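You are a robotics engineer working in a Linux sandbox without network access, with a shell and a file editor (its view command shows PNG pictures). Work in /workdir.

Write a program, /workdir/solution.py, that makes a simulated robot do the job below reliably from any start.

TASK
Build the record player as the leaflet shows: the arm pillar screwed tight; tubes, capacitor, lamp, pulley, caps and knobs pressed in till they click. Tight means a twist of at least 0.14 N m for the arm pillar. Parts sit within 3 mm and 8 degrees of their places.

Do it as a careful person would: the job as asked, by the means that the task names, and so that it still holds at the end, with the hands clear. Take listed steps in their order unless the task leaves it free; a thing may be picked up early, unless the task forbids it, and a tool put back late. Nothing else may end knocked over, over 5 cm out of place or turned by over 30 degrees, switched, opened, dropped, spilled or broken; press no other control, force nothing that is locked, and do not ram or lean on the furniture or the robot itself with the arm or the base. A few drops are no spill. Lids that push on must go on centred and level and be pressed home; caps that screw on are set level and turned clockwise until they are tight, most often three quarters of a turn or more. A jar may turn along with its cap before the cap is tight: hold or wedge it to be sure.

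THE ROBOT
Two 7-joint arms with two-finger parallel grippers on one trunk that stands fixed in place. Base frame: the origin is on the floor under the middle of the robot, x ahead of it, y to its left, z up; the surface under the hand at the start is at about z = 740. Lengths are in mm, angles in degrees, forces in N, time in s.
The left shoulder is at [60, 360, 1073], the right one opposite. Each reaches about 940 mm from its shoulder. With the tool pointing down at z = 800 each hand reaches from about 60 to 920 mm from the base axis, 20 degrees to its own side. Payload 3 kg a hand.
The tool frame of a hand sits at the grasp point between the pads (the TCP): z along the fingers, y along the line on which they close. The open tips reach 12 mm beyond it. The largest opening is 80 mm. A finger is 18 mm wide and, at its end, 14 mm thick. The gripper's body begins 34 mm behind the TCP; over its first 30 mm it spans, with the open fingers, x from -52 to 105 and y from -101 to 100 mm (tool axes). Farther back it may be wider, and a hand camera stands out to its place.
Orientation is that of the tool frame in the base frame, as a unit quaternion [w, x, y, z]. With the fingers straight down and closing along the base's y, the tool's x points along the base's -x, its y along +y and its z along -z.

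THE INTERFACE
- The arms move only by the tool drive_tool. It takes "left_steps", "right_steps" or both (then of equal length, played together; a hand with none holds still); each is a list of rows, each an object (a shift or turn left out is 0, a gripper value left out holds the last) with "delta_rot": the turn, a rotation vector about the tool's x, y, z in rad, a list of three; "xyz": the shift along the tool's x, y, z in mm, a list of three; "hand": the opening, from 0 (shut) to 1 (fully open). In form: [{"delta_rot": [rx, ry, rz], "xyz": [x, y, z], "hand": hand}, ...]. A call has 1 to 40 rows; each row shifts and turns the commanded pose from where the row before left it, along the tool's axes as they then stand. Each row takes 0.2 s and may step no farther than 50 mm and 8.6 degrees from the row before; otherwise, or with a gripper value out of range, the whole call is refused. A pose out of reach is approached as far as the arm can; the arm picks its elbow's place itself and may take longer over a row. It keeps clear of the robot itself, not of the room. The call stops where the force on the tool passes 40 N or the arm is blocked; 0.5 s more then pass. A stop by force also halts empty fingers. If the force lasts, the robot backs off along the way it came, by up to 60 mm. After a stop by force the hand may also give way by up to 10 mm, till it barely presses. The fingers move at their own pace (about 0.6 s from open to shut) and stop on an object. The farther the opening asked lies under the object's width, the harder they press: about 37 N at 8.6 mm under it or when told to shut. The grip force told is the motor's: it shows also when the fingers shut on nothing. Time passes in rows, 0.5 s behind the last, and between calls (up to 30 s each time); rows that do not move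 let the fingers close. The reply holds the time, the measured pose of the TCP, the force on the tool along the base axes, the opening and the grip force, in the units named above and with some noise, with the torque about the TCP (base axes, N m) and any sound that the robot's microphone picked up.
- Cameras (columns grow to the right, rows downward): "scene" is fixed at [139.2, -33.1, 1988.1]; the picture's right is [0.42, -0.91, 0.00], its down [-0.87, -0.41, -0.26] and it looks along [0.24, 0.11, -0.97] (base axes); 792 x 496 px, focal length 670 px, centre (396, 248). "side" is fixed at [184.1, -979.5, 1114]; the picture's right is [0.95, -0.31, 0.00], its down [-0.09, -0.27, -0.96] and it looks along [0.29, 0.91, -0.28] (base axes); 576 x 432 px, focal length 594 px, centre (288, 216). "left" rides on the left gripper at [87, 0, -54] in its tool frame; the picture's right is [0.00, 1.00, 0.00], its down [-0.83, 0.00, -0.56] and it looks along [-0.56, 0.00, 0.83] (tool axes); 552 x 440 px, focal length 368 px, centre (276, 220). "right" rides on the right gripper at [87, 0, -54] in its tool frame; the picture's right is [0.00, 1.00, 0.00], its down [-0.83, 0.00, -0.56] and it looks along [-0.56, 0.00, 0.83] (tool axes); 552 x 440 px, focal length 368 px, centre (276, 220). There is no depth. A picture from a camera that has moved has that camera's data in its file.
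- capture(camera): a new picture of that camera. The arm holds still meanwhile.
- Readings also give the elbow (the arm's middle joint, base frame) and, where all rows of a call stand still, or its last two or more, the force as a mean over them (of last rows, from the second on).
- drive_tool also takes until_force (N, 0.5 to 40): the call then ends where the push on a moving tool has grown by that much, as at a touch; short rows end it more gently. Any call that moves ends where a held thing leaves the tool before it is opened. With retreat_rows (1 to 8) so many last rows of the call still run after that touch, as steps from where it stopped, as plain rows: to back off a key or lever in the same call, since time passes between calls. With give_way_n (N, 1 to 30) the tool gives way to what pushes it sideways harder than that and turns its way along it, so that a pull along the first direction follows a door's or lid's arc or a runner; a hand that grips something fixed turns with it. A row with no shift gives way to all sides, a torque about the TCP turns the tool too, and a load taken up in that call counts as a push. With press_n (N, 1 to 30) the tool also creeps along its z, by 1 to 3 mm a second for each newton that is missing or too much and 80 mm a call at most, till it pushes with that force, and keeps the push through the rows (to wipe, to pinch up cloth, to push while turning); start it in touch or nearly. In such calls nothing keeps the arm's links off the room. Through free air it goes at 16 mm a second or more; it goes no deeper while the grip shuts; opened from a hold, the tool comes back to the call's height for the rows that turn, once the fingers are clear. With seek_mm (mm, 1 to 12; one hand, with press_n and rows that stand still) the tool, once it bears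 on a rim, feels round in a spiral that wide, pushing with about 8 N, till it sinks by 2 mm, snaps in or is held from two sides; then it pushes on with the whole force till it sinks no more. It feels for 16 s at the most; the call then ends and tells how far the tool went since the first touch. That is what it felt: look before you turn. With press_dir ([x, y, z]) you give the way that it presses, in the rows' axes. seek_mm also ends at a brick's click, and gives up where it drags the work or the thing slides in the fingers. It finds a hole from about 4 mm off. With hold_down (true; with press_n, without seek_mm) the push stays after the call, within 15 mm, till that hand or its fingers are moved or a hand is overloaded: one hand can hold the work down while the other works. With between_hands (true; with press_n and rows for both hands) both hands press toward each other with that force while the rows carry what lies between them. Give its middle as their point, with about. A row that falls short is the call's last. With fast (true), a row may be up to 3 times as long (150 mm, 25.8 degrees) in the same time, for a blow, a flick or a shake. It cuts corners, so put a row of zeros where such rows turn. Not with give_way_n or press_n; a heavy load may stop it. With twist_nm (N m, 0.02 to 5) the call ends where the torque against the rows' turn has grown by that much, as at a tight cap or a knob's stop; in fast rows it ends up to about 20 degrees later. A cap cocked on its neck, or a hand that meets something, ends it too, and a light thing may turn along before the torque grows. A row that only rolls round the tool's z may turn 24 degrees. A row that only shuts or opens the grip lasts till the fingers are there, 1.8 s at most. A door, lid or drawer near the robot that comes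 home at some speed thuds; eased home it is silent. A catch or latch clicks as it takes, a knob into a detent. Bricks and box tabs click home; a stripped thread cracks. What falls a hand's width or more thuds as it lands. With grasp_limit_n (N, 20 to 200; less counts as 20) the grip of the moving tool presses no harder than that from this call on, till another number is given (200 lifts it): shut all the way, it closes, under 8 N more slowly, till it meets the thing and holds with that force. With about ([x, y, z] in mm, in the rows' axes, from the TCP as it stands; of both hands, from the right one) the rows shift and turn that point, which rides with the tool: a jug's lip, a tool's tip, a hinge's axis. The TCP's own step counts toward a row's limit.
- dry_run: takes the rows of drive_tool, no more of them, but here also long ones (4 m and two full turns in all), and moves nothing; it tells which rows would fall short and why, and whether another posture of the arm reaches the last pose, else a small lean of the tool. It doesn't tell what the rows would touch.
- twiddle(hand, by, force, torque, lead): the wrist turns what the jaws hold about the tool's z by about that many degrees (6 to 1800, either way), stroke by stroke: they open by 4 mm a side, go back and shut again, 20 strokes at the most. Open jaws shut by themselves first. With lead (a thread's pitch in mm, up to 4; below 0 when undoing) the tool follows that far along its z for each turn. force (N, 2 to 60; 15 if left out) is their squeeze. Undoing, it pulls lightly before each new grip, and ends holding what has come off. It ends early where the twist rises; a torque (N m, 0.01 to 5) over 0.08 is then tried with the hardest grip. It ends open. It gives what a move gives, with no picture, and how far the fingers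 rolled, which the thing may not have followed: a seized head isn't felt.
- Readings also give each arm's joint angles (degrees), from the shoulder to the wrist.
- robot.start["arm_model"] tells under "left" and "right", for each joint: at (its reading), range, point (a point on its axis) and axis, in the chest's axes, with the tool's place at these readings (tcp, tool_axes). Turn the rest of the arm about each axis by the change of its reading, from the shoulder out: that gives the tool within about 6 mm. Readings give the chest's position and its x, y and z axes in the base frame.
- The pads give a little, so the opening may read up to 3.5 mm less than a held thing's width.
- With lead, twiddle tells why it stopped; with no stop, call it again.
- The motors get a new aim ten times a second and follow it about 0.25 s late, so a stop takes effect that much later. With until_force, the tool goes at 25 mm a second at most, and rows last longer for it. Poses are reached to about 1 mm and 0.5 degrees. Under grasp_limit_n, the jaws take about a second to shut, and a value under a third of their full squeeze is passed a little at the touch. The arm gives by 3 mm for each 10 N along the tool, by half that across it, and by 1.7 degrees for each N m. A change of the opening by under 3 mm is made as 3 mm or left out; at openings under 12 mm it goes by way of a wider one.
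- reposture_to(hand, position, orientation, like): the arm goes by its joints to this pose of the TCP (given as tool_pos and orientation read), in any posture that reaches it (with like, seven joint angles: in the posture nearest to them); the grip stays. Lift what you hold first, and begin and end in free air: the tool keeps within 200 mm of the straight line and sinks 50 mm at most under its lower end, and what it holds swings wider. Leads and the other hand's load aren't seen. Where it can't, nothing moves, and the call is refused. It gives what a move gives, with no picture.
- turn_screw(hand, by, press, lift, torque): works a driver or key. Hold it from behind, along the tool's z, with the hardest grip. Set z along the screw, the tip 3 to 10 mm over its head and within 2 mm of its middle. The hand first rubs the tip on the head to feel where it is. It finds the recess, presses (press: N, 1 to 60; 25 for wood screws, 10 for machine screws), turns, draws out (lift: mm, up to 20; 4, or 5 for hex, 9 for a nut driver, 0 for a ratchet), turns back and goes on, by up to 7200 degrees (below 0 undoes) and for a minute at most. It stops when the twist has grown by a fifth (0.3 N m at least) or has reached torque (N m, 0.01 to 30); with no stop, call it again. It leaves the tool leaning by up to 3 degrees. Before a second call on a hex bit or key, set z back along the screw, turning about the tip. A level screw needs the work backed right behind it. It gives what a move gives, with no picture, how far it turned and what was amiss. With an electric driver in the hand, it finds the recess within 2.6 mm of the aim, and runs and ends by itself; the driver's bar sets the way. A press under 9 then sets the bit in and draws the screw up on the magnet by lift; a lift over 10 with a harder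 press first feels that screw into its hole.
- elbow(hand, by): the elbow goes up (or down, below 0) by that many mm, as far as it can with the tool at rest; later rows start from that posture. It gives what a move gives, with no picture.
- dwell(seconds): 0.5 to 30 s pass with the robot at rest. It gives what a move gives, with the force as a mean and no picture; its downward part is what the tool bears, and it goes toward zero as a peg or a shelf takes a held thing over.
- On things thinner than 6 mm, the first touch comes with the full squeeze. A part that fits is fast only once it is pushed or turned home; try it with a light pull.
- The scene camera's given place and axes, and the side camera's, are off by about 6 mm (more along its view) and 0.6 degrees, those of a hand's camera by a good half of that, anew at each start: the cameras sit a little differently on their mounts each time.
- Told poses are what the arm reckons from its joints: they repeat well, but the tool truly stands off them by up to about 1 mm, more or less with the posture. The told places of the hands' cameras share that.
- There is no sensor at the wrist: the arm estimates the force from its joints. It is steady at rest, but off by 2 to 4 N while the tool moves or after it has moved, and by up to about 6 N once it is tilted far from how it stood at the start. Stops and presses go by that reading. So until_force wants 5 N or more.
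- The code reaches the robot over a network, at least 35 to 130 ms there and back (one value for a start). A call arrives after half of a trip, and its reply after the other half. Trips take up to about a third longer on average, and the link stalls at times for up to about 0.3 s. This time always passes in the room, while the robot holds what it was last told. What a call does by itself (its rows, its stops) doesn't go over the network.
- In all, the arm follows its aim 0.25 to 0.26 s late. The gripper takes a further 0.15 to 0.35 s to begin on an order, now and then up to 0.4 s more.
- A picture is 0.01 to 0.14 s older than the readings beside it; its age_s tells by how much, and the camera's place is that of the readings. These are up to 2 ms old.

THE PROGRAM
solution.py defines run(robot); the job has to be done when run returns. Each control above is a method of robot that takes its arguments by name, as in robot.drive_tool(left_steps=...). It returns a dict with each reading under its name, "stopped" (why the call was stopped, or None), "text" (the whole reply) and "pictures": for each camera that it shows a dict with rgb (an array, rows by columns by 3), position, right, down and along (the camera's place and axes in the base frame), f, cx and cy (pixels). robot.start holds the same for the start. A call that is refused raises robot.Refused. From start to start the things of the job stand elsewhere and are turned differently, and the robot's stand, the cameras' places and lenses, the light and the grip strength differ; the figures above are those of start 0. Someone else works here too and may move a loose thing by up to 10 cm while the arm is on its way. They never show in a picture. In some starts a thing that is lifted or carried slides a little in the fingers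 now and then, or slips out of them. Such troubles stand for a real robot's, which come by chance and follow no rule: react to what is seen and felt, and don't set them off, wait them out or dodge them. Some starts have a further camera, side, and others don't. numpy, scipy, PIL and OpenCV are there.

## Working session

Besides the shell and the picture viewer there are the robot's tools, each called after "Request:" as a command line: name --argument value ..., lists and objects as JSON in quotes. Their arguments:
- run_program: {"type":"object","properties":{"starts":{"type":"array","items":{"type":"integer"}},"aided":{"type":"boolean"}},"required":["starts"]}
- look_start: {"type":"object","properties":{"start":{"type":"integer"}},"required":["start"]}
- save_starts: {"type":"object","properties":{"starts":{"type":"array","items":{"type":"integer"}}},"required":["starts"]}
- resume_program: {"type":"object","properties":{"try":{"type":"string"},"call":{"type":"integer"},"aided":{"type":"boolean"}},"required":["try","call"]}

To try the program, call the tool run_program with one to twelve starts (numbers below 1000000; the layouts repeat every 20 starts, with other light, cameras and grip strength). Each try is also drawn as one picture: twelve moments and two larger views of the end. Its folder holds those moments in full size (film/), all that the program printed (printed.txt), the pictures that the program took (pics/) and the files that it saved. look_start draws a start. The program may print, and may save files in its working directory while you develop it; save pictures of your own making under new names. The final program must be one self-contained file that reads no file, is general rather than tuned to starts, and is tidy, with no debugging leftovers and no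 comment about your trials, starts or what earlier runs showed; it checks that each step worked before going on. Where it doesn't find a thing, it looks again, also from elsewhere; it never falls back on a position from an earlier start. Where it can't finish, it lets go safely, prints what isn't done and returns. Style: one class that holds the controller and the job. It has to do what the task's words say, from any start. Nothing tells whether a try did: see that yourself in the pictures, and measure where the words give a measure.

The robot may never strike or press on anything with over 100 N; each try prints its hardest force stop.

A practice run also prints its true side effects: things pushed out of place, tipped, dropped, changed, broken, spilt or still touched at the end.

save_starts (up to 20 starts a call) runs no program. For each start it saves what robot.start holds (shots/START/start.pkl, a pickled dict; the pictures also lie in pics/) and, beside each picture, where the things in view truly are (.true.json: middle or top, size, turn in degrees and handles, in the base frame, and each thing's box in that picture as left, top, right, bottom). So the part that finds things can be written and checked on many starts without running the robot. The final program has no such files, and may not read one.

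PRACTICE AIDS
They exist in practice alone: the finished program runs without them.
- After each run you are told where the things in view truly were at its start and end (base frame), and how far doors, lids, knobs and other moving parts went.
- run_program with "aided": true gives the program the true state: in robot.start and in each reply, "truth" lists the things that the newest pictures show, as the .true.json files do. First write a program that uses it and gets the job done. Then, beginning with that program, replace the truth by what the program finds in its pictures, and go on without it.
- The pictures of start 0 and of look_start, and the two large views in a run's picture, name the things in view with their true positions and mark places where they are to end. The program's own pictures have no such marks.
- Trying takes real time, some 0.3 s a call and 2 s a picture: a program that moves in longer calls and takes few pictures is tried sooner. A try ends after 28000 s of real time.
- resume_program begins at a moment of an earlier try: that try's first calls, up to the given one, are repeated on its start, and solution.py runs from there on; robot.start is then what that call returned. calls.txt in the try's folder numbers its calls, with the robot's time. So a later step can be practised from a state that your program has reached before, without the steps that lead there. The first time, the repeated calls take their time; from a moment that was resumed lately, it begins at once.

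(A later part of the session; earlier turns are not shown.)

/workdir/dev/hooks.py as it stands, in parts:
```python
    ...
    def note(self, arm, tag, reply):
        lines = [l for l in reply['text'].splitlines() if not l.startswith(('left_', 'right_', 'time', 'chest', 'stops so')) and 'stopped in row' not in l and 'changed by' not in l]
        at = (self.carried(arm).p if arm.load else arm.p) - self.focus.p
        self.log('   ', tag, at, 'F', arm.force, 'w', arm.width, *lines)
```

Request:
run_program --starts '[7,8,15,16]' --aided true

```text
start 7: the program ran to its end; ended at 356 s after 233 calls; force stops 0; side effects: rp spindle cap is still touched; picture: runs/018_start7/film.png
truly, at the start (base frame, mm): idler wheel middle [295.0, 194.0, 745.0], turned -179.0 degrees; platter bearing middle [285.0, 245.0, 750.0], turned -25.0 degrees; platter middle [548.0, 283.0, 760.0], turned -93.0 degrees; output transformer middle [281.0, -92.0, 760.0], turned 11.0 degrees; arm rest middle [567.0, -371.0, 762.0], turned 47.0 degrees; tone arm middle [500.0, -213.0, 753.0], turned -97.0 degrees; counterweight middle [477.0, -503.0, 747.0], turned 46.0 degrees; motor pulley middle [310.0, 139.0, 749.0], turned -36.0 degrees; spindle cap middle [421.0, 422.0, 748.0], turned -50.0 degrees; amplifier tube middle [378.0, 237.0, 755.0], turned 153.0 degrees; amplifier tube middle [256.0, 318.0, 755.0], turned 12.0 degrees; capacitor middle [406.0, -438.0, 756.0], turned 43.0 degrees; pilot lamp middle [484.0, -415.0, 749.0], turned -73.0 degrees; arm pillar middle [429.0, -306.0, 753.0], turned -157.0 degrees; pivot cap middle [632.0, -288.0, 748.0], turned 148.0 degrees; control knob middle [270.0, -1.0, 749.0], turned 84.0 degrees
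truly, at the end (base frame, mm): idler wheel middle [451.0, 7.0, 811.0], turned 141.0 degrees; platter bearing middle [451.0, 68.0, 845.0], turned -19.0 degrees; platter middle [452.0, 68.0, 860.0], turned -124.0 degrees; output transformer middle [281.0, -92.0, 760.0], turned 11.0 degrees; arm rest middle [567.0, -371.0, 762.0], turned 47.0 degrees; tone arm middle [500.0, -213.0, 753.0], turned -97.0 degrees; counterweight middle [477.0, -503.0, 747.0], turned 46.0 degrees; motor pulley middle [472.0, 28.0, 811.0], turned -176.0 degrees; spindle cap middle [451.0, 68.0, 948.0], turned -111.0 degrees; amplifier tube middle [378.0, 237.0, 755.0], turned 153.0 degrees; amplifier tube middle [256.0, 318.0, 755.0], turned 12.0 degrees; capacitor middle [406.0, -438.0, 756.0], turned 43.0 degrees; pilot lamp middle [484.0, -415.0, 749.0], turned -73.0 degrees; arm pillar middle [429.0, -306.0, 753.0], turned -157.0 degrees; pivot cap middle [632.0, -288.0, 748.0], turned 148.0 degrees; control knob middle [270.0, -1.0, 749.0], turned 84.0 degrees
TROUBLE spindle cap the hand met something on its way down

start 8: the program ran to its end; ended at 1075 s after 698 calls; force stops 1, the hardest at 40 N; side effects: none; picture: runs/018_start8/film.png
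truly, at the start (base frame, mm): idler wheel middle [410.0, 283.0, 745.0], turned -57.0 degrees; platter bearing middle [458.0, 514.0, 750.0], turned 75.0 degrees; platter middle [677.0, 297.0, 760.0], turned -86.0 degrees; output transformer middle [676.0, -425.0, 760.0], turned -103.0 degrees; arm rest middle [547.0, -285.0, 762.0], turned -67.0 degrees; tone arm middle [542.0, -218.0, 753.0], turned -98.0 degrees; counterweight middle [535.0, -336.0, 747.0], turned -175.0 degrees; motor pulley middle [431.0, 424.0, 749.0], turned 174.0 degrees; spindle cap middle [487.0, 314.0, 748.0], turned -167.0 degrees; amplifier tube middle [346.0, 408.0, 754.0], turned -97.0 degrees; amplifier tube middle [546.0, 320.0, 755.0], turned -94.0 degrees; capacitor middle [839.0, -424.0, 756.0], turned 109.0 degrees; pilot lamp middle [490.0, -513.0, 749.0], turned -67.0 degrees; arm pillar middle [701.0, -221.0, 753.0], turned -89.0 degrees; pivot cap middle [498.0, -445.0, 748.0], turned -174.0 degrees; control knob middle [401.0, 44.0, 749.0], turned -20.0 degrees
truly, at the end (base frame, mm): idler wheel middle [551.0, 7.0, 811.0], turned 13.0 degrees; platter bearing middle [552.0, 68.0, 812.0], turned 27.0 degrees; platter middle [551.0, 68.0, 827.0], turned -105.0 degrees; output transformer middle [668.0, -28.0, 822.0], turned -90.0 degrees; arm rest middle [525.0, -122.0, 824.0], turned -90.0 degrees; tone arm middle [542.0, -218.0, 753.0], turned -98.0 degrees; counterweight middle [535.0, -336.0, 747.0], turned -175.0 degrees; motor pulley middle [572.0, 28.0, 811.0], turned 75.0 degrees; spindle cap middle [551.0, 68.0, 855.0], turned 42.0 degrees; amplifier tube middle [346.0, 408.0, 754.0], turned -97.0 degrees; amplifier tube middle [671.0, 90.0, 839.0], turned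 69.0 degrees; capacitor middle [671.0, 38.0, 831.0], turned -90.0 degrees; pilot lamp middle [611.0, -60.0, 814.0], turned -87.0 degrees; arm pillar middle [701.0, -221.0, 753.0], turned -89.0 degrees; pivot cap middle [498.0, -445.0, 748.0], turned -174.0 degrees; control knob middle [475.0, -60.0, 811.0], turned -130.0 degrees
TROUBLE tube there is no clear way for the arm
TROUBLE arm pillar the hand met something on its way down
TROUBLE tone arm the tone arm isn't where it was

start 15: the program ran to its end; ended at 1149 s after 750 calls; force stops 1, the hardest at 40 N; side effects: none; picture: runs/018_start15/film.png
truly, at the start (base frame, mm): idler wheel middle [453.0, 223.0, 745.0], turned 30.0 degrees; platter bearing middle [394.0, 264.0, 750.0], turned 112.0 degrees; platter middle [699.0, 424.0, 760.0], turned -86.0 degrees; output transformer middle [501.0, -438.0, 760.0], turned 142.0 degrees; arm rest middle [404.0, -147.0, 762.0], turned -151.0 degrees; tone arm middle [548.0, -213.0, 753.0], turned -95.0 degrees; counterweight middle [701.0, -502.0, 747.0], turned -58.0 degrees; motor pulley middle [366.0, 219.0, 749.0], turned 25.0 degrees; spindle cap middle [637.0, 233.0, 748.0], turned 122.0 degrees; amplifier tube middle [538.0, 436.0, 755.0], turned 23.0 degrees; amplifier tube middle [558.0, 229.0, 755.0], turned 36.0 degrees; capacitor middle [561.0, -288.0, 756.0], turned -25.0 degrees; pilot lamp middle [400.0, -311.0, 749.0], turned 59.0 degrees; arm pillar middle [681.0, -370.0, 753.0], turned 113.0 degrees; pivot cap middle [412.0, -89.0, 748.0], turned -33.0 degrees; control knob middle [388.0, -396.0, 749.0], turned 86.0 degrees
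truly, at the end (base frame, mm): idler wheel middle [551.0, 7.0, 811.0], turned 110.0 degrees; platter bearing middle [551.0, 67.0, 812.0], turned 32.0 degrees; platter middle [551.0, 68.0, 827.0], turned -117.0 degrees; output transformer middle [667.0, -29.0, 822.0], turned 90.0 degrees; arm rest middle [525.0, -122.0, 824.0], turned -90.0 degrees; tone arm middle [548.0, -213.0, 753.0], turned -95.0 degrees; counterweight middle [701.0, -502.0, 747.0], turned -58.0 degrees; motor pulley middle [572.0, 28.0, 812.0], turned -14.0 degrees; spindle cap middle [551.0, 68.0, 855.0], turned 111.0 degrees; amplifier tube middle [671.0, 90.0, 839.0], turned 63.0 degrees; amplifier tube middle [693.0, 252.0, 755.0], turned -18.0 degrees; capacitor middle [672.0, 37.0, 831.0], turned -99.0 degrees; pilot lamp middle [611.0, -60.0, 814.0], turned -89.0 degrees; arm pillar middle [703.0, -320.0, 754.0], turned 17.0 degrees; pivot cap middle [412.0, -89.0, 748.0], turned -33.0 degrees; control knob middle [475.0, -60.0, 811.0], turned 136.0 degrees
TROUBLE arm pillar the arm pillar isn't where it was
TROUBLE tone arm the tone arm isn't where it was

start 16: the program ran to its end; ended at 1453 s after 875 calls; force stops 0; side effects: none; picture: runs/018_start16/film.png
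truly, at the start (base frame, mm): idler wheel middle [371.0, 94.0, 745.0], turned 2.0 degrees; platter bearing middle [458.0, 156.0, 750.0], turned 120.0 degrees; platter middle [691.0, 302.0, 760.0], turned 3.0 degrees; output transformer middle [809.0, -489.0, 760.0], turned 119.0 degrees; arm rest middle [664.0, -552.0, 762.0], turned 97.0 degrees; tone arm middle [494.0, -373.0, 753.0], turned 106.0 degrees; counterweight middle [409.0, -125.0, 747.0], turned -75.0 degrees; motor pulley middle [633.0, 164.0, 749.0], turned -110.0 degrees; spindle cap middle [435.0, 209.0, 748.0], turned -147.0 degrees; amplifier tube middle [382.0, -3.0, 755.0], turned -92.0 degrees; amplifier tube middle [414.0, 332.0, 755.0], turned 85.0 degrees; capacitor middle [626.0, -615.0, 756.0], turned 177.0 degrees; pilot lamp middle [402.0, -234.0, 749.0], turned -43.0 degrees; arm pillar middle [447.0, -638.0, 753.0], turned 42.0 degrees; pivot cap middle [753.0, -203.0, 748.0], turned -153.0 degrees; control knob middle [579.0, -463.0, 749.0], turned 47.0 degrees
truly, at the end (base frame, mm): idler wheel middle [551.0, -93.0, 811.0], turned -38.0 degrees; platter middle [551.0, -32.0, 827.0], turned -37.0 degrees; output transformer middle [809.0, -489.0, 760.0], turned 119.0 degrees; arm rest middle [525.0, -223.0, 824.0], turned -90.0 degrees; tone arm middle [577.0, -223.0, 851.0], turned -89.0 degrees; counterweight middle [676.0, -222.0, 854.0], turned -101.0 degrees; spindle cap middle [376.0, 232.0, 748.0], turned -151.0 degrees; amplifier tube middle [671.0, 40.0, 839.0], turned 56.0 degrees; amplifier tube middle [671.0, -10.0, 839.0], turned 48.0 degrees; capacitor middle [671.0, -64.0, 830.0], turned -49.0 degrees; pilot lamp middle [462.0, 183.0, 749.0], turned -130.0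 degrees; arm pillar middle [637.0, -222.0, 832.0], turned -28.0 degrees; pivot cap middle [637.0, -222.0, 859.0], turned -94.0 degrees; control knob middle [519.0, -160.0, 811.0], turned 86.0 degrees; control knob middle [475.0, -160.0, 811.0], turned -29.0 degrees; speed knob middle [565.0, -160.0, 811.0], turned 23.0 degrees
TROUBLE spindle cap the spindle cap isn't where it was
TROUBLE lamp the fingers met something beside the lamp
TROUBLE transformer there is no clear way for the arm
```

```bash
cd /workdir; cut -c1-260 runs/018_start16/log.txt | grep -v "at grasp" | awk 'NR>0' | head -230
```

```text
[0] PLAN bearing left 2.62 pitch 40.0 [ 2.5  0.  17. ] 22 [8.0, 8.0] seat
[1] recheck bearing 0.54 [0.1 0.5 0. ] -0.0
[2] recheck bearing 0.5 [ 0.1 -0.   0. ] 0.0
[2] grip 21.1 22 32.2 [ 0.3 -0.3 -2. ]
[3] load 0.62 [-0.1  0.  -0.2] [-0.  -1.1 -0. ] 21.1
[4] load 0.65 [-0. -0.  0.] [-0.  -0.1 -0. ] 21.1
[4] seat 0.95 [ 0.2 -0.   0.1]
[4]     down 51.5 False [-0.   0.1 52.8] F [-0.4 -0.3  3.5] w 21.1 left joints allow a turn about the tool's z of: [200.0, -150.0]
[4]     down 5.0 True [ 0.3 -0.7 49. ] F [ 1.9 -1.9 -2.4] w 21.1 left joints allow a turn about the tool's z of: [200.0, -150.0]
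[4]     press 12 [ 0.2 -0.7 48.1] F [ 0.2  0.5 11.6] w 21.1 left joints allow a turn about the tool's z of: [200.0, -150.0]
[4]     press 18 [ 0.5 -0.7 42.2] F [-0.4  0.3 15.5] w 21.1 left joints allow a turn about the tool's z of: [200.0, -150.0]
[4]     press 18 [ 0.3 -0.7 37.5] F [-0.9 -0.9 16. ] w 21.1 left joints allow a turn about the tool's z of: [200.0, -150.0]
[4]     press 24 [ 0.3 -0.5 19.9] F [-2.   1.1 14.6] w 21.1 left joints allow a turn about the tool's z of: [200.0, -150.0]
[4]     press 24 [ 0.5 -0.7  2. ] F [ 0.4 -1.2 15.1] w 21.1 left joints allow a turn about the tool's z of: [200.0, -150.0]
[4]     press 24 [ 0.7 -1.  -1. ] F [-3.1  1.8 23.2] w 21.1 left joints allow a turn about the tool's z of: [200.0, -150.0]
[6] cpu 7.5
[6] PLAN pulley left 0.62 pitch 5.0 [ 0.  0. 14.] 15.8 [8.0, 8.0] seat
[7] recheck pulley 0.82 [-0.3 -0.4  0. ] -0.0
[8] recheck pulley 0.71 [0.1 0.2 0. ] 0.0
[8] grip 15.3 15.8 32.5 [-0.8 -2.6  0.5]
[9] load 0.91 [-1.1 -0.  -0.4] [ 0.1 -2.4  0. ] 15.3
[10] load 0.92 [-0.1  0.   0.1] [0.1 0.1 0. ] 15.3
[10] seat 0.77 [-0.1 -0.1  0.5]
[10]     down 9.0 False [-0.  -0.4  8.6] F [-0.5 -1.1  0.3] w 15.3 left joints allow a turn about the tool's z of: [180.0, -200.0]
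[10]     down 5.0 False [-0.4 -0.5  4.9] F [-1.2 -1.4  0.2] w 15.3 left joints allow a turn about the tool's z of: [180.0, -200.0]
[10]     down -3.0 True [ 0.1 -0.4  1. ] F [-1.1 -2.5  1.6] w 15.3 left joints allow a turn about the tool's z of: [180.0, -200.0]
[10]     press 12 [ 0.4 -0.8  0.6] F [-2.3 -1.  12.1] w 15.3 left joints allow a turn about the tool's z of: [180.0, -200.0]
[10]     press 18 [ 0.1 -0.7 -1.1] F [-8.3  3.8 18.4] w 15.1 left joints allow a turn about the tool's z of: [180.0, -200.0] heard: snap
[12] cpu 1.5
[12] PLAN idler wheel right 2.71 pitch 5.0 [ 0.  0. 14.] 41.2 [8.0, 8.0] seat
[13] recheck idler wheel 0.83 [0.5 0.2 0. ] -0.0
[14] recheck idler wheel 0.82 [-0.1  0.1  0. ] 0.0
[14] grip 40.1 41.2 31.7 [0.1 0.9 0.7]
[15] load 0.79 [-0.5 -0.1  0.2] [ 0.  -1.3  0. ] 40.1
[16] load 0.83 [ 0.1  0.  -0. ] [-0.1  0.3 -0. ] 40.1
[16] seat 0.79 [ 0.4 -0.2  0.1]
[16]     down 10.7 False [ 0.2  0.3 10.5] F [-0.7  1.1 -1.2] w 40.1 right joints allow a turn about the tool's z of: [180.0, -220.0]
[16]     down 5.0 False [0.1 0.3 5.3] F [-0.9  0.1 -1.9] w 40.1 right joints allow a turn about the tool's z of: [180.0, -220.0]
[16]     down -3.0 True [0.  0.6 0.3] F [-1.5  0.1  0.4] w 40.1 right joints allow a turn about the tool's z of: [180.0, -220.0]
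[16]     press 12 [0.3 0.7 0.3] F [-4.7 -1.1 10.9] w 40.1 right joints allow a turn about the tool's z of: [180.0, -220.0]
[18] cpu 2.43
[18] PLAN platter left 0.77 pitch 5.0 [ 0.  0. 32.] 37.8 [8.0, 8.0] seat
[19] recheck platter 0.42 [-0.3 -0.4  0. ] -0.0
[20] recheck platter 0.28 [1.4 2.  0. ] -0.0
[20] grip 38.0 37.8 32.1 [-3.6 -1.   7.7]
[21] load 0.9 [ 1.  -0.  -2.4] [ 0.2 -0.3  0. ] 38.0
[22] load 0.91 [-0.  0.  0.] [-0. -0. -0.] 38.0
[22] seat 0.0 [0. 0. 0.]
[22]     down 46.5 False [-0.2 -0.4 46.4] F [ 0.  -1.5 -4.7] w 38.0 left joints allow a turn about the tool's z of: [210.0, -180.0]
[22]     down 5.0 False [0.3 0.6 4.9] F [-1.3 -2.6 -4.9] w 38.0 left joints allow a turn about the tool's z of: [210.0, -180.0]
[22]     down -3.0 True [0.1 0.  2.2] F [ 0.5 -2.1 -3.6] w 38.0 left joints allow a turn about the tool's z of: [210.0, -180.0]
[22]     press 12 [ 0.6 -0.3  2.2] F [-2.5  1.3  8.1] w 38.0 left joints allow a turn about the tool's z of: [210.0, -180.0]
[22]     press 18 [ 0.5 -0.4  2.1] F [-3.2  2.9 13.4] w 38.0 left joints allow a turn about the tool's z of: [210.0, -180.0]
[22]     press 24 [ 0.6 -0.5  2.1] F [-5.3  3.  20.5] w 38.0 left joints allow a turn about the tool's z of: [210.0, -180.0]
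[22]     press 30 [ 0.6 -0.6  2. ] F [-2.6  1.7 22.4] w 38.0 left joints allow a turn about the tool's z of: [210.0, -180.0]
[24] cpu 4.42
[24] PLAN spindle cap right 0.8 pitch 5.0 [ 0.  0. 14.] 32.2 [8.0, 8.0] seat
[25] recheck spindle cap 0.71 [0.2 0.  0. ] 0.0
[26] recheck spindle cap 0.01 [3. 0. 0.] 0.0
[26] TROUBLE spindle cap the spindle cap isn't where it was
[26] PLAN capacitor right 5.36 pitch -65.0 [-5.  0. 22.] 31.4 [8.0, 8.0] seat
[27] recheck capacitor 0.62 [0.6 0.4 0. ] -0.67
[28] recheck capacitor 0.59 [ 0.5 -0.3  0. ] 0.34
[28] grip 31.0 31.4 31.3 [-2.2 -1.3 -0.8]
[29] load 0.83 [ 0.2 -0.  -0.2] [-0.  -0.9  0.1] 31.0
[30] load 0.82 [-0.1  0.1  0.1] [-0.1  0.2  0.2] 31.0
[30] seat 0.68 [ 0.2 -1.1  0.1]
[30]     down 1.0 True [-0.2  0.2  5.1] F [-3.2  0.3 -0.2] w 31.0 right joints allow a turn about the tool's z of: [250.0, -80.0]
[30]     press 12 [-0.3  1.2  2.8] F [-3.   0.3 -0.2] w 31.0 right joints allow a turn about the tool's z of: [250.0, -80.0] the right tool went since the first touch: [0.3, 0.9, -2.2]
[30]     press 12 [-0.1  1.5  0. ] F [-6.4 -2.2  9.9] w 31.0 right joints allow a turn about the tool's z of: [250.0, -80.0] heard: snap
[32] cpu 4.45
[32] PLAN tube right 9.29 pitch 90.0 [-4.   0.  36.5] 73.0 [np.float64(3.5), np.float64(3.5)] relay
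[33] recheck tube 0.61 [-0.1 -0.6  0. ] 0.55
[34] recheck tube 0.52 [0.7 0.1 0. ] -0.19
[34] grip 72.2 73.0 32.4 [-2.3 -0.9 -0.1]
[34] PLAN tube left 3.55 pitch -50.0 [-2.5  0.  41. ] 26.6 [8.0, 8.0] seat
[35] recheck tube 0.49 [-0.4  0.6  0. ] 0.04
[36] recheck tube 0.44 [0.1 0.  0. ] -0.23
[36] grip 25.9 26.6 31.6 [-1.2 -2.3 -0.8]
[37] load 0.69 [ 0.6  0.2 -0.5] [-0.2 -0.3  0.2] 25.9
[38] load 0.73 [-0.4 -0.1  0.4] [-0.1  0.1  0.1] 25.9
[38] seat 0.67 [-0.2 -0.7  0.2]
[38]     down 2.0 False [ 0.2 -0.2  1.3] F [-2.6  3.1  0.2] w 25.9 left joints allow a turn about the tool's z of: [110.0, -250.0]
[38]     down -3.0 False [ 0.1 -0.3  0.8] F [-2.4  3.   6.8] w 25.9 left joints allow a turn about the tool's z of: [110.0, -250.0]
[38]     press 12 [ 0.3 -0.3  0.6] F [-4.5  2.5 12.3] w 25.9 left joints allow a turn about the tool's z of: [110.0, -250.0]
[38]     press 18 [-0.5 -0.1 -0.5] F [-8.3  3.9 18.8] w 25.9 left joints allow a turn about the tool's z of: [110.0, -250.0] heard: snap
[40] cpu 10.5
[40] PLAN tube left 3.07 pitch -50.0 [-2.5  0.  41. ] 26.6 [8.0, 8.0] seat
[41] recheck tube 0.46 [-0.1  1.9  0. ] -2.53
[42] recheck tube 0.46 [ 0.2 -0.4  0. ] 0.65
[42] grip 26.3 26.6 32.1 [ 0.9 -2.   1. ]
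[43] load 0.64 [ 0.5 -0.1 -0.5] [ 0.  -0.4 -0. ] 26.3
[44] load 0.57 [-0.2 -0.1  0.1] [ 0.1  0.  -0.1] 26.3
[44] seat 0.68 [-0.1 -0.2  0.2]
[44]     down 2.0 False [-0.1 -0.3  1.8] F [ 0.3 -2.1 -0.7] w 26.3 left joints allow a turn about the tool's z of: [80.0, -250.0]
[44]     down -3.0 False [0.3 0.2 0.7] F [-1.4 -3.3  5.9] w 26.3 left joints allow a turn about the tool's z of: [80.0, -250.0]
[44]     press 12 [0.3 0.1 0.6] F [-2.2 -3.5 11.5] w 26.3 left joints allow a turn about the tool's z of: [80.0, -250.0]
[44]     press 18 [-0.1 -0.1 -0.3] F [-6.5 -1.1 17. ] w 26.3 left joints allow a turn about the tool's z of: [80.0, -250.0] heard: snap
[46] cpu 2.71
[46] PLAN lamp left 10.38 pitch -90.0 [-7.  -0.  11.8] 23.5 [8.0, 8.0] relay
[47] recheck lamp 0.54 [0.1 0.6 0. ] -1.78
[48] recheck lamp 0.5 [0.1 0.1 0. ] -1.2
[48] grip 23.2 23.5 31.8 [-0.3 -1.4  1.9]
[48] PLAN lamp right 10.86 pitch -40.0 [-7.   0.  15.8] 17.6 [8.0, 8.0] seat
[49] recheck lamp 0.33 [-2.  -3.6  0. ] -2.05
[50] recheck lamp 0.56 [-1.9 -2.5  0. ] 0.53
[50] TROUBLE lamp the fingers met something beside the lamp
[50] PLAN transformer right 1.31 pitch 0.0 [ 0.  0. 23.] 32.8 [8.0, 8.0] seat
[50] TROUBLE transformer there is no clear way for the arm
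[50] PLAN speed knob right 1.12 pitch 10.0 [ 0.  0. 15.] 26.8 [6.0, 8.0] seat
[51] recheck speed knob 0.75 [-0.4 -0.1  0. ] -0.0
[52] recheck speed knob 0.64 [-0.3 -0.2  0. ] -0.0
[52] grip 26.3 26.8 31.8 [-0.2 -0.5  1.4]
[53] load 0.69 [-2.4  0.   0.7] [ 0.  -4.3  0. ] 26.3
[54] load 0.84 [-0.5 -0.1  0.3] [ 0.  -0.3  0. ] 26.3
[54] seat 0.76 [0.3 0.2 0. ]
[54]     down 8.5 False [1.1 0.5 8.7] F [-0.3  0.4 -0.6] w 26.3 right joints allow a turn about the tool's z of: [170.0, -230.0]
[54]     down 5.0 False [0.9 0.7 6.2] F [ 2.   2.8 -0.3] w 26.3 right joints allow a turn about the tool's z of: [170.0, -230.0]
[54]     down -3.0 True [ 0.2  0.  -0. ] F [ 2.8  2.2 -0.8] w 26.3 right joints allow a turn about the tool's z of: [170.0, -230.0]
[54]     press 12 [ 0.3  0.2 -0.5] F [-0.1 -0.1 12.2] w 26.3 right joints allow a turn about the tool's z of: [170.0, -230.0]
[54]     press 18 [ 0.5  0.4 -1.6] F [-1.4  0.1 18.9] w 26.3 right joints allow a turn about the tool's z of: [170.0, -230.0] heard: snap
[56] cpu 2.8
[56] PLAN control knob right 0.95 pitch 10.0 [ 0.  0. 15.] 23.0 [8.0, 8.0] seat
[57] recheck control knob 0.89 [-0.4  0.1  0. ] -0.0
[58] recheck control knob 0.68 [-0.  -0.3  0. ] -0.0
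[58] grip 22.0 23.0 32.0 [-1.7  0.9 -0.3]
[59] load 0.56 [-0.3 -0.1 -0.4] [ 0.  -3.5 -0. ] 22.0
[60] load 0.53 [-0.7 -0.1  0.3] [ 0.  -0.5  0. ] 22.0
[60] seat 0.92 [ 0.2 -0.2  0.2]
[60]     down 8.5 False [-0.   0.4  9.1] F [-0.7 -0.3  0.1] w 22.0 right joints allow a turn about the tool's z of: [170.0, -230.0]
[60]     down 5.0 False [ 0.3 -0.2  4.4] F [-1.  -0.1  0.8] w 22.0 right joints allow a turn about the tool's z of: [170.0, -230.0]
[60]     down -3.0 True [ 0.2 -0.3  1.1] F [-0.5 -0.7  1. ] w 22.0 right joints allow a turn about the tool's z of: [170.0, -230.0]
[60]     press 12 [0.4 0.2 0.6] F [-2.3 -1.8 12. ] w 22.0 right joints allow a turn about the tool's z of: [170.0, -230.0]
[60]     press 18 [ 0.2 -0.2 -1. ] F [-6.4 -2.4 18.2] w 22.0 right joints allow a turn about the tool's z of: [170.0, -230.0] heard: snap
[62] cpu 3.2
[62] PLAN control knob right 1.3 pitch 15.0 [ 0.  0. 16.] 23.0 [8.0, 8.0] seat
[63] recheck control knob 0.8 [-0.3 -0.2  0. ] 0.0
[64] recheck control knob 0.72 [-0.4  0.   0. ] -0.0
[64] grip 22.0 23.0 31.9 [-1.4 -0.8  0.1]
[65] load 0.52 [-0.9  0.   0. ] [ 0.  -3.6  0. ] 22.0
[66] load 0.55 [-1.4  0.1  0.7] [-0.  -0.9 -0. ] 22.0
[66] seat 0.74 [-0.3 -0.1  0.2]
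[66]     down 8.5 False [1.2 0.6 9.3] F [0.3 1.  2.3] w 22.0 right joints allow a turn about the tool's z of: [170.0, -230.0]
[66]     down 5.0 False [0.1 0.1 4.9] F [4.3 2.1 1.1] w 21.8 right joints allow a turn about the tool's z of: [170.0, -230.0]
[66]     down -3.0 False [ 0.2  0.2 -0.6] F [0.4 1.1 7.7] w 21.8 right joints allow a turn about the tool's z of: [170.0, -230.0]
[66]     press 12 [ 0.6  0.4 -1.6] F [ 1.7 -0.2 12.1] w 21.8 right joints allow a turn about the tool's z of: [170.0, -230.0] heard: snap
[68] cpu 4.07
[68] PLAN arm pillar right 3.07 pitch -45.0 [-5.   0.  17.5] 26.4 [8.0, 8.0] seat
[69] recheck arm pillar 0.58 [ 0.7 -0.5  0. ] 0.32
[70] recheck arm pillar 0.47 [-0.2  0.6  0. ] -1.49
[70] grip 25.9 26.4 32.4 [-2.2  0.6 -0.8]
[71] load 0.71 [-0.3 -0.   0.4] [ 0.  -1.3  0. ] 25.9
[72] load 0.55 [ 2.9 -0.  -0.8] [-0.   4.6 -0. ] 25.9
[72] seat 0.72 [-0.2 -0.9  0.2]
[72]     down 8.3 False [ 0.8 -0.3  8.1] F [ 0.6 -0.7 -0.6] w 25.9 right joints allow a turn about the tool's z of: [290.0, -60.0]
[72]     down 5.0 False [ 0.6 -0.4  5.6] F [ 0.1  0.1 -1.5] w 25.9 right joints allow a turn about the tool's z of: [290.0, -60.0]
[72]     down -3.0 True [0.5 0.4 2.7] F [-1.9 -0.1 -2.3] w 25.9 right joints allow a turn about the tool's z of: [290.0, -60.0]
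[72]     press 12 [0.5 0.5 2.6] F [-4.8 -1.5 12. ] w 25.9 right joints allow a turn about the tool's z of: [290.0, -60.0]
[75]     twiddle [-0.3  0.2 -2.8] F [-3.1  0.5  0.3] w 40.5 fingers rolled: 900.0 strokes: 6
[75]     twiddle [-0.3  0.3 -3. ] F [-0.5 -2.5 -0.7] w 41.0 fingers rolled: 135.0 strokes: 3 stopped: the twist at the wrist rose to the torque asked for
[75] cpu 3.69
[75] PLAN arm rest right 1.54 pitch 5.0 [ 0.   0.  29.5] 14 [8.0, 8.0] seat
[76] recheck arm rest 0.84 [-0.1 -0.1  0. ] -0.99
[77] recheck arm rest 0.8 [0.3 0.  0. ] -0.01
[77] grip 14.0 14 31.7 [-1.2 -1.5  0.5]
[78] load 0.76 [ 1.5 -0.  -2.2] [-0.   1.2 -0.1] 14.0
[79] load 0.7 [-0.1  0.  -0. ] [-0.1 -0.1 -0.1] 14.0
[79] seat 0.76 [ 0.2 -0.8 -0. ]
[79]     down 4.0 False [0.2 0.2 3.8] F [-1.9 -2.8  2.7] w 14.0 right joints allow a turn about the tool's z of: [230.0, -180.0]
[79]     down -3.0 True [0.2 0.1 2.4] F [-1.6 -0.7  2. ] w 14.0 right joints allow a turn about the tool's z of: [230.0, -180.0]
[79]     press 12 [0.4 0.1 2.3] F [-5.9 -3.4 12.1] w 14.0 right joints allow a turn about the tool's z of: [230.0, -180.0]
[79]     press 18 [0.4 0.2 2.3] F [-4.4 -2.7 18.2] w 14.0 right joints allow a turn about the tool's z of: [230.0, -180.0]
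[79]     press 24 [0.6 0.3 2.3] F [-6.4 -3.5 23.1] w 14.0 right joints allow a turn about the tool's z of: [230.0, -180.0]
[79]     press 30 [0.5 0.8 1.9] F [-9.1 -4.2 29.8] w 14.0 right joints allow a turn about the tool's z of: [230.0, -180.0]
[79]     press 30 [0.5 0.8 1.9] F [-6.1 -3.2 29.4] w 14.0 right joints allow a turn about the tool's z of: [230.0, -180.0]
[81] cpu 2.89
[81] PLAN tone arm right 3.97 pitch 5.0 [  0. -30.  14.] 12 [8.0, 8.0] seat
[82] recheck tone arm 0.8 [-0.3 -0.   0. ] -0.01
[83] recheck tone arm 0.89 [0.1 0.  0. ] -0.0
[83] grip 11.2 12 32.0 [-1.2 -1.   0.8]
[84] load 0.76 [ 0.2 -0.1 -0.8] [0.  0.8 0.1] 11.2
[85] load 0.82 [ 0.  0. -0.] [-0.   0.1 -0. ] 11.2
[85] seat 0.93 [-0.1 -0.2 -0. ]
[85]     down 18.0 False [ 0.3 -0.3 19.7] F [-1.2  0.3 -1. ] w 11.2 right joints allow a turn about the tool's z of: [320.0, -80.0]
[85]     down 5.0 False [-0.2  0.1  4.6] F [-1.3  0.2  0.1] w 11.2 right joints allow a turn about the tool's z of: [320.0, -80.0]
[85]     down -3.0 True [0.1 0.4 0.9] F [-2.2 -1.2  2.4] w 11.2 right joints allow a turn about the tool's z of: [320.0, -80.0]
[85]     press 12 [0.2 0.3 0.5] F [-6.2 -2.2 11.9] w 11.2 right joints allow a turn about the tool's z of: [320.0, -80.0]
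[87] cpu 4.58
[87] PLAN counterweight left 2.39 pitch 20.0 [ 0.  0. 16.] 23.6 [8.0, 8.0] seat
[88] recheck counterweight 0.76 [-0.5  0.4  0. ] -0.0
[89] recheck counterweight 0.57 [0.4 0.1 0. ] 0.0
[89] grip 23.0 23.6 32.4 [-0.2 -2.1 -0.6]
[90] load 0.85 [-1.1  0.1  0.6] [ 0. -2.  0.] 23.0
[91] load 0.79 [-0.3  0.   0.2] [ 0.  -0.2  0. ] 23.0
[91] seat 0.51 [-0.4 -0.7 -0. ]
[91]     down 13.5 False [-0.4 -0.1 13.7] F [ 0.5 -0.6 -1.3] w 23.0 left joints allow a turn about the tool's z of: [70.0, -290.0]
[91]     down 5.0 False [-0.4  0.3  5.2] F [-1.2 -2.4 -0.5] w 23.0 left joints allow a turn about the tool's z of: [70.0, -290.0]
[91]     down -3.0 False [ 0.1 -0.3 -0.4] F [-0.8 -0.6  4.7] w 23.0 left joints allow a turn about the tool's z of: [70.0, -290.0]
[91]     press 12 [ 0.6 -0.6 -2.9] F [-3.4  0.5 11.2] w 23.0 left joints allow a turn about the tool's z of: [70.0, -290.0]
[93] cpu 5.08
[93] PLAN pivot cap right 1.66 pitch 5.0 [ 0.  0. 17.] 21.6 [8.0, 8.0] seat
[94] recheck pivot cap 0.67 [ 0.2 -0.2  0. ] -0.0
[95] recheck pivot cap 0.53 [-0.4  0.2  0. ] -0.0
[95] grip 21.1 21.6 31.8 [-0.2  0.2  1.3]
[96] load 0.88 [-1.1 -0.1 -0. ] [ 0. -2.  0.] 21.1
[97] load 0.86 [-0.2 -0.   0.2] [0. 0. 0.] 21.1
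[97] seat 0.89 [-0.3 -0.5  0.2]
[97]     down 7.0 False [0.1 0.1 7.1] F [-0.8  2.3  1.2] w 21.1 right joints allow a turn about the tool's z of: [180.0, -220.0]
[97]     down 5.0 False [0.4 0.3 5.5] F [-0.9  2.6  1.9] w 21.1 right joints allow a turn about the tool's z of: [180.0, -220.0]
[97]     down -3.0 True [0.4 0.2 2.1] F [-1.9  0.3  1.1] w 21.1 right joints allow a turn about the tool's z of: [180.0, -220.0]
[97]     press 12 [0.5 0.2 0.8] F [-2.7  0.2 11.7] w 21.1 right joints allow a turn about the tool's z of: [180.0, -220.0] heard: snap
[99] cpu 2.39
```

```bash
cd /workdir; sed -i "s/and 'changed by' not in l\]/and 'changed by' not in l and 'joints allow' not in l]/" dev/hooks.py; f(){ sed -E 's/(left|right) joints allow a turn about the tool.s z of: \[[^]]*\]//' $1 | cut -c1-330; }; echo 7; f runs/018_start7/log.txt | grep -v "at grasp" | sed -n '4,14p;40,60p'; echo 8; f runs/018_start8/log.txt | grep -E "PLAN|TROUBLE|stop|snap|twiddle|top" ; echo 15;  f runs/018_start15/log.txt | grep -E "PLAN|TROUBLE|stop|snap|twiddle|top"
```

```text
7
[2] grip 20.4 22 34.3 [-1.5  0.2  2.2]
[3] load 0.72 [-3.1  0.   0.3] [-0.  -9.9 -0. ] 20.0
[4] load 0.67 [0.2 0.  0.3] [-0.   0.6 -0. ] 20.0
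[4] seat 0.98 [ 0.4 -0.1  0. ]
[4]     down 51.5 True [-0.  -0.1 53.9] F [-2.3 -0.7  3.1] w 20.0 
[4]     press 12 [ 1.4 -1.2 52.6] F [-1.2 -2.1  5.5] w 20.0 
[4]     press 18 [ 1.9 -2.2 47.8] F [ 0.3 -2.4 16.1] w 20.0 
[4]     press 24 [ 1.9 -2.2 42.4] F [-0.2 -1.2 23.6] w 20.0 
[4]     press 24 [ 1.9 -2.2 42.3] F [-0.1 -1.3 23.2] w 20.0 
[4]     press 30 [ 2.  -2.2 42. ] F [-2.3  0.4 29.4] w 20.0 
[6] cpu 9.08
[18] cpu 2.42
[18] PLAN platter left 1.12 pitch 10.0 [ 0.  0. 33.] 37.8 [8.0, 8.0] seat
[19] recheck platter 0.43 [ 0.2 -1.1  0. ] -0.0
[20] recheck platter 0.38 [-0.1 -0.   0. ] 0.0
[20] grip 37.0 37.8 33.9 [-2.5  0.1  2.2]
[21] load 0.92 [ 0.7 -0.  -2.2] [ 0.  -0.4  0. ] 36.8
[22] load 0.92 [-0.  0.  0.] [ 0. -0.  0.] 36.8
[22] seat 0.94 [ 0.1 -0.3  0.1]
[22]     down 46.5 False [ 0.7  0.1 48. ] F [-2.9  1.5  4.3] w 36.8 
[22]     down 5.0 True [ 0.2  0.4 47.2] F [-2.   0.  -2.4] w 36.8 
[22]     press 12 [ 0.9  0.2 46. ] F [-3.1  1.9  8.6] w 36.8 
[22]     press 18 [ 1.6 -0.4 45.5] F [-0.8  3.  11.9] w 36.8 
[22]     press 24 [ 1.5 -0.5 42. ] F [-2.3  5.3 18.3] w 36.8 
[22]     press 30 [ 1.6 -0.5 35.3] F [-4.7  6.8 25. ] w 36.8 
[22]     press 30 [ 1.5 -0.4 35.2] F [-5.4  3.8 26.9] w 36.8 
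[24] cpu 5.03
[24] PLAN spindle cap left 1.98 pitch 20.0 [ 0.  0. 16.] 32.2 [8.0, 8.0] seat
[25] recheck spindle cap 0.83 [-0.   0.1  0. ] -0.0
[26] recheck spindle cap 0.69 [0.1 0.3 0. ] 0.0
[26] grip 31.1 32.2 33.9 [-1.1  1.1  2.3]
[27] load 0.9 [-1.9  0.   0.6] [-0.  -0.7 -0. ] 31.1
8
[0] PLAN bearing left 2.42 pitch 40.0 [ 2.5  0.  17. ] 22 [8.0, 8.0] seat
[6] PLAN pulley left 1.47 pitch 20.0 [ 0.  0. 16.] 15.8 [8.0, 8.0] seat
[10]     press 18 [ 0.3 -0.4 -0.8] F [-1.6  3.5 17.7] w 14.8  heard: snap
[12] PLAN idler wheel right 2.81 pitch 5.0 [ 0.  0. 14.] 41.2 [8.0, 8.0] seat
[18] PLAN platter left 0.82 pitch 5.0 [ 0.  0. 32.] 37.8 [8.0, 8.0] seat
[24] PLAN spindle cap right 1.27 pitch 5.0 [ 0.  0. 14.] 32.2 [8.0, 8.0] seat
[28]     press 18 [ 0.3  1.4 -1.4] F [-1.5  1.7 17.9] w 30.4  heard: snap
[30] PLAN capacitor right 7.6 pitch 75.0 [ 5.  0. 52.] 31.4 [8.0, 8.0] seat
[34]     press 24 [-0.4  2.   0.9] F [-5.7 -1.  22.7] w 30.0  heard: snap
[36] PLAN tube left 3.71 pitch -55.0 [-2.5  0.  43.5] 26.6 [8.0, 8.0] seat
[40]     press 18 [-0.4 -1.9 -0.6] F [-6.1  0.1 19.8] w 25.7  heard: snap
[42] PLAN tube right 5.97 pitch 60.0 [ 5.   0.  38.5] 26.6 [8.0, 8.0] seat
[42] TROUBLE tube there is no clear way for the arm
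[42] PLAN lamp right 10.78 pitch -40.0 [-7.   0.  15.8] 17.6 [8.0, 8.0] seat
[48] top 0.0 [ 1.3 -0.3  1.6]
[48]     press 12 [ 0.8 -0.2  0.3] F [-3.1  2.5 11.3] w 0.0  heard: snap
[48] PLAN transformer right 1.37 pitch 0.0 [ 0.  0. 23.] 32.8 [8.0, 8.0] seat
[54] PLAN speed knob right 0.62 pitch 5.0 [ 0.  0. 14.] 26.8 [8.0, 8.0] seat
[60] PLAN control knob right 0.79 pitch 5.0 [ 0.  0. 14.] 23.0 [8.0, 8.0] seat
[64]     press 24 [ 0.3  0.7 -1.3] F [-3.  -1.8 24.1] w 21.8  heard: snap
[66] PLAN control knob right 2.02 pitch 25.0 [ 0.  0. 16.] 23.0 [8.0, 8.0] seat
[70]     press 18 [ 0.6  1.  -2.3] F [-2.6  1.5 16.6] w 21.8  heard: snap
[72] PLAN arm pillar right 10.84 pitch 90.0 [-3.  0. 30.] 60.0 [8.0, 8.0] relay
[73] TROUBLE arm pillar the hand met something on its way down
[73] PLAN arm rest left 1.22 pitch -5.0 [ 0.   0.  24.5] 14 [8.0, 8.0] seat
[79] PLAN tone arm right 7.33 pitch -5.0 [ 0. 40. 19.] 6 [8.0, 8.0] relay
[81] TROUBLE tone arm the tone arm isn't where it was
15
[0] PLAN bearing left 2.54 pitch 45.0 [ 0.  0. 17.] 22 [8.0, 8.0] seat
[6] PLAN pulley right 1.16 pitch 0.0 [ 0.  0. 14.] 15.8 [8.0, 8.0] seat
[12] PLAN idler wheel right 2.84 pitch 0.0 [ 0.  0. 14.] 41.2 [8.0, 8.0] seat
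[18] PLAN platter left 0.8 pitch 5.0 [ 0.  0. 32.] 37.8 [8.0, 8.0] seat
[24] PLAN spindle cap left 1.24 pitch 0.0 [ 0.  0. 14.] 32.2 [8.0, 8.0] seat
[28]     press 24 [ 0.1 -1.3  0.4] F [-4.1 -1.2 24. ] w 30.8  heard: snap
[30] PLAN capacitor left 5.73 pitch 65.0 [ 5.  0. 47.] 31.4 [8.0, 8.0] seat
[34]     press 12 [0.3 1.8 0.8] F [-0.9 -0.7  3. ] w 30.2  the left tool went since the first touch: [1.1, 1.8, -5.3] heard: snap
[36] PLAN tube left 3.1 pitch -50.0 [-2.5  0.  41. ] 26.6 [8.0, 8.0] seat
[40]     press 24 [ 0.1  0.2 -0.1] F [-8.9  2.3 22.3] w 26.0  heard: snap
[42] PLAN tube left 5.04 pitch -45.0 [-5.   0.  58.5] 26.6 [8.0, 8.0] seat
[48] PLAN lamp right 11.11 pitch -40.0 [-7.   0.  15.8] 17.6 [8.0, 8.0] seat
[54] top 0.0 [-0.3 -0.6  1.5]
[54]     press 12 [-0.3 -0.6  0.4] F [-3.2  1.2 12.5] w 0.0  heard: snap
[54] PLAN transformer right 2.05 pitch -10.0 [ 0.  0. 23.] 32.8 [8.0, 8.0] seat
[60] PLAN speed knob right 0.91 pitch 5.0 [ 0.  0. 14.] 26.8 [8.0, 8.0] seat
[66] PLAN control knob right 0.77 pitch 5.0 [ 0.  0. 14.] 23.0 [8.0, 8.0] seat
[72] PLAN control knob right 1.69 pitch 25.0 [ 0.  0. 16.] 23.0 [8.0, 8.0] seat
[76]     press 24 [ 0.7 -0.1 -1.3] F [-6.7 -1.3 22.7] w 22.1  heard: snap
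[78] PLAN arm pillar right 3.3 pitch -45.0 [-5.   0.  17.5] 26.4 [8.0, 8.0] seat
[80] TROUBLE arm pillar the arm pillar isn't where it was
[80] PLAN arm rest left 0.81 pitch 5.0 [ 0.   0.  24.5] 14 [8.0, 8.0] seat
[86] PLAN tone arm right 7.77 pitch -10.0 [ 0. 40. 20.] 6 [8.0, 8.0] relay
[88] TROUBLE tone arm the tone arm isn't where it was
```

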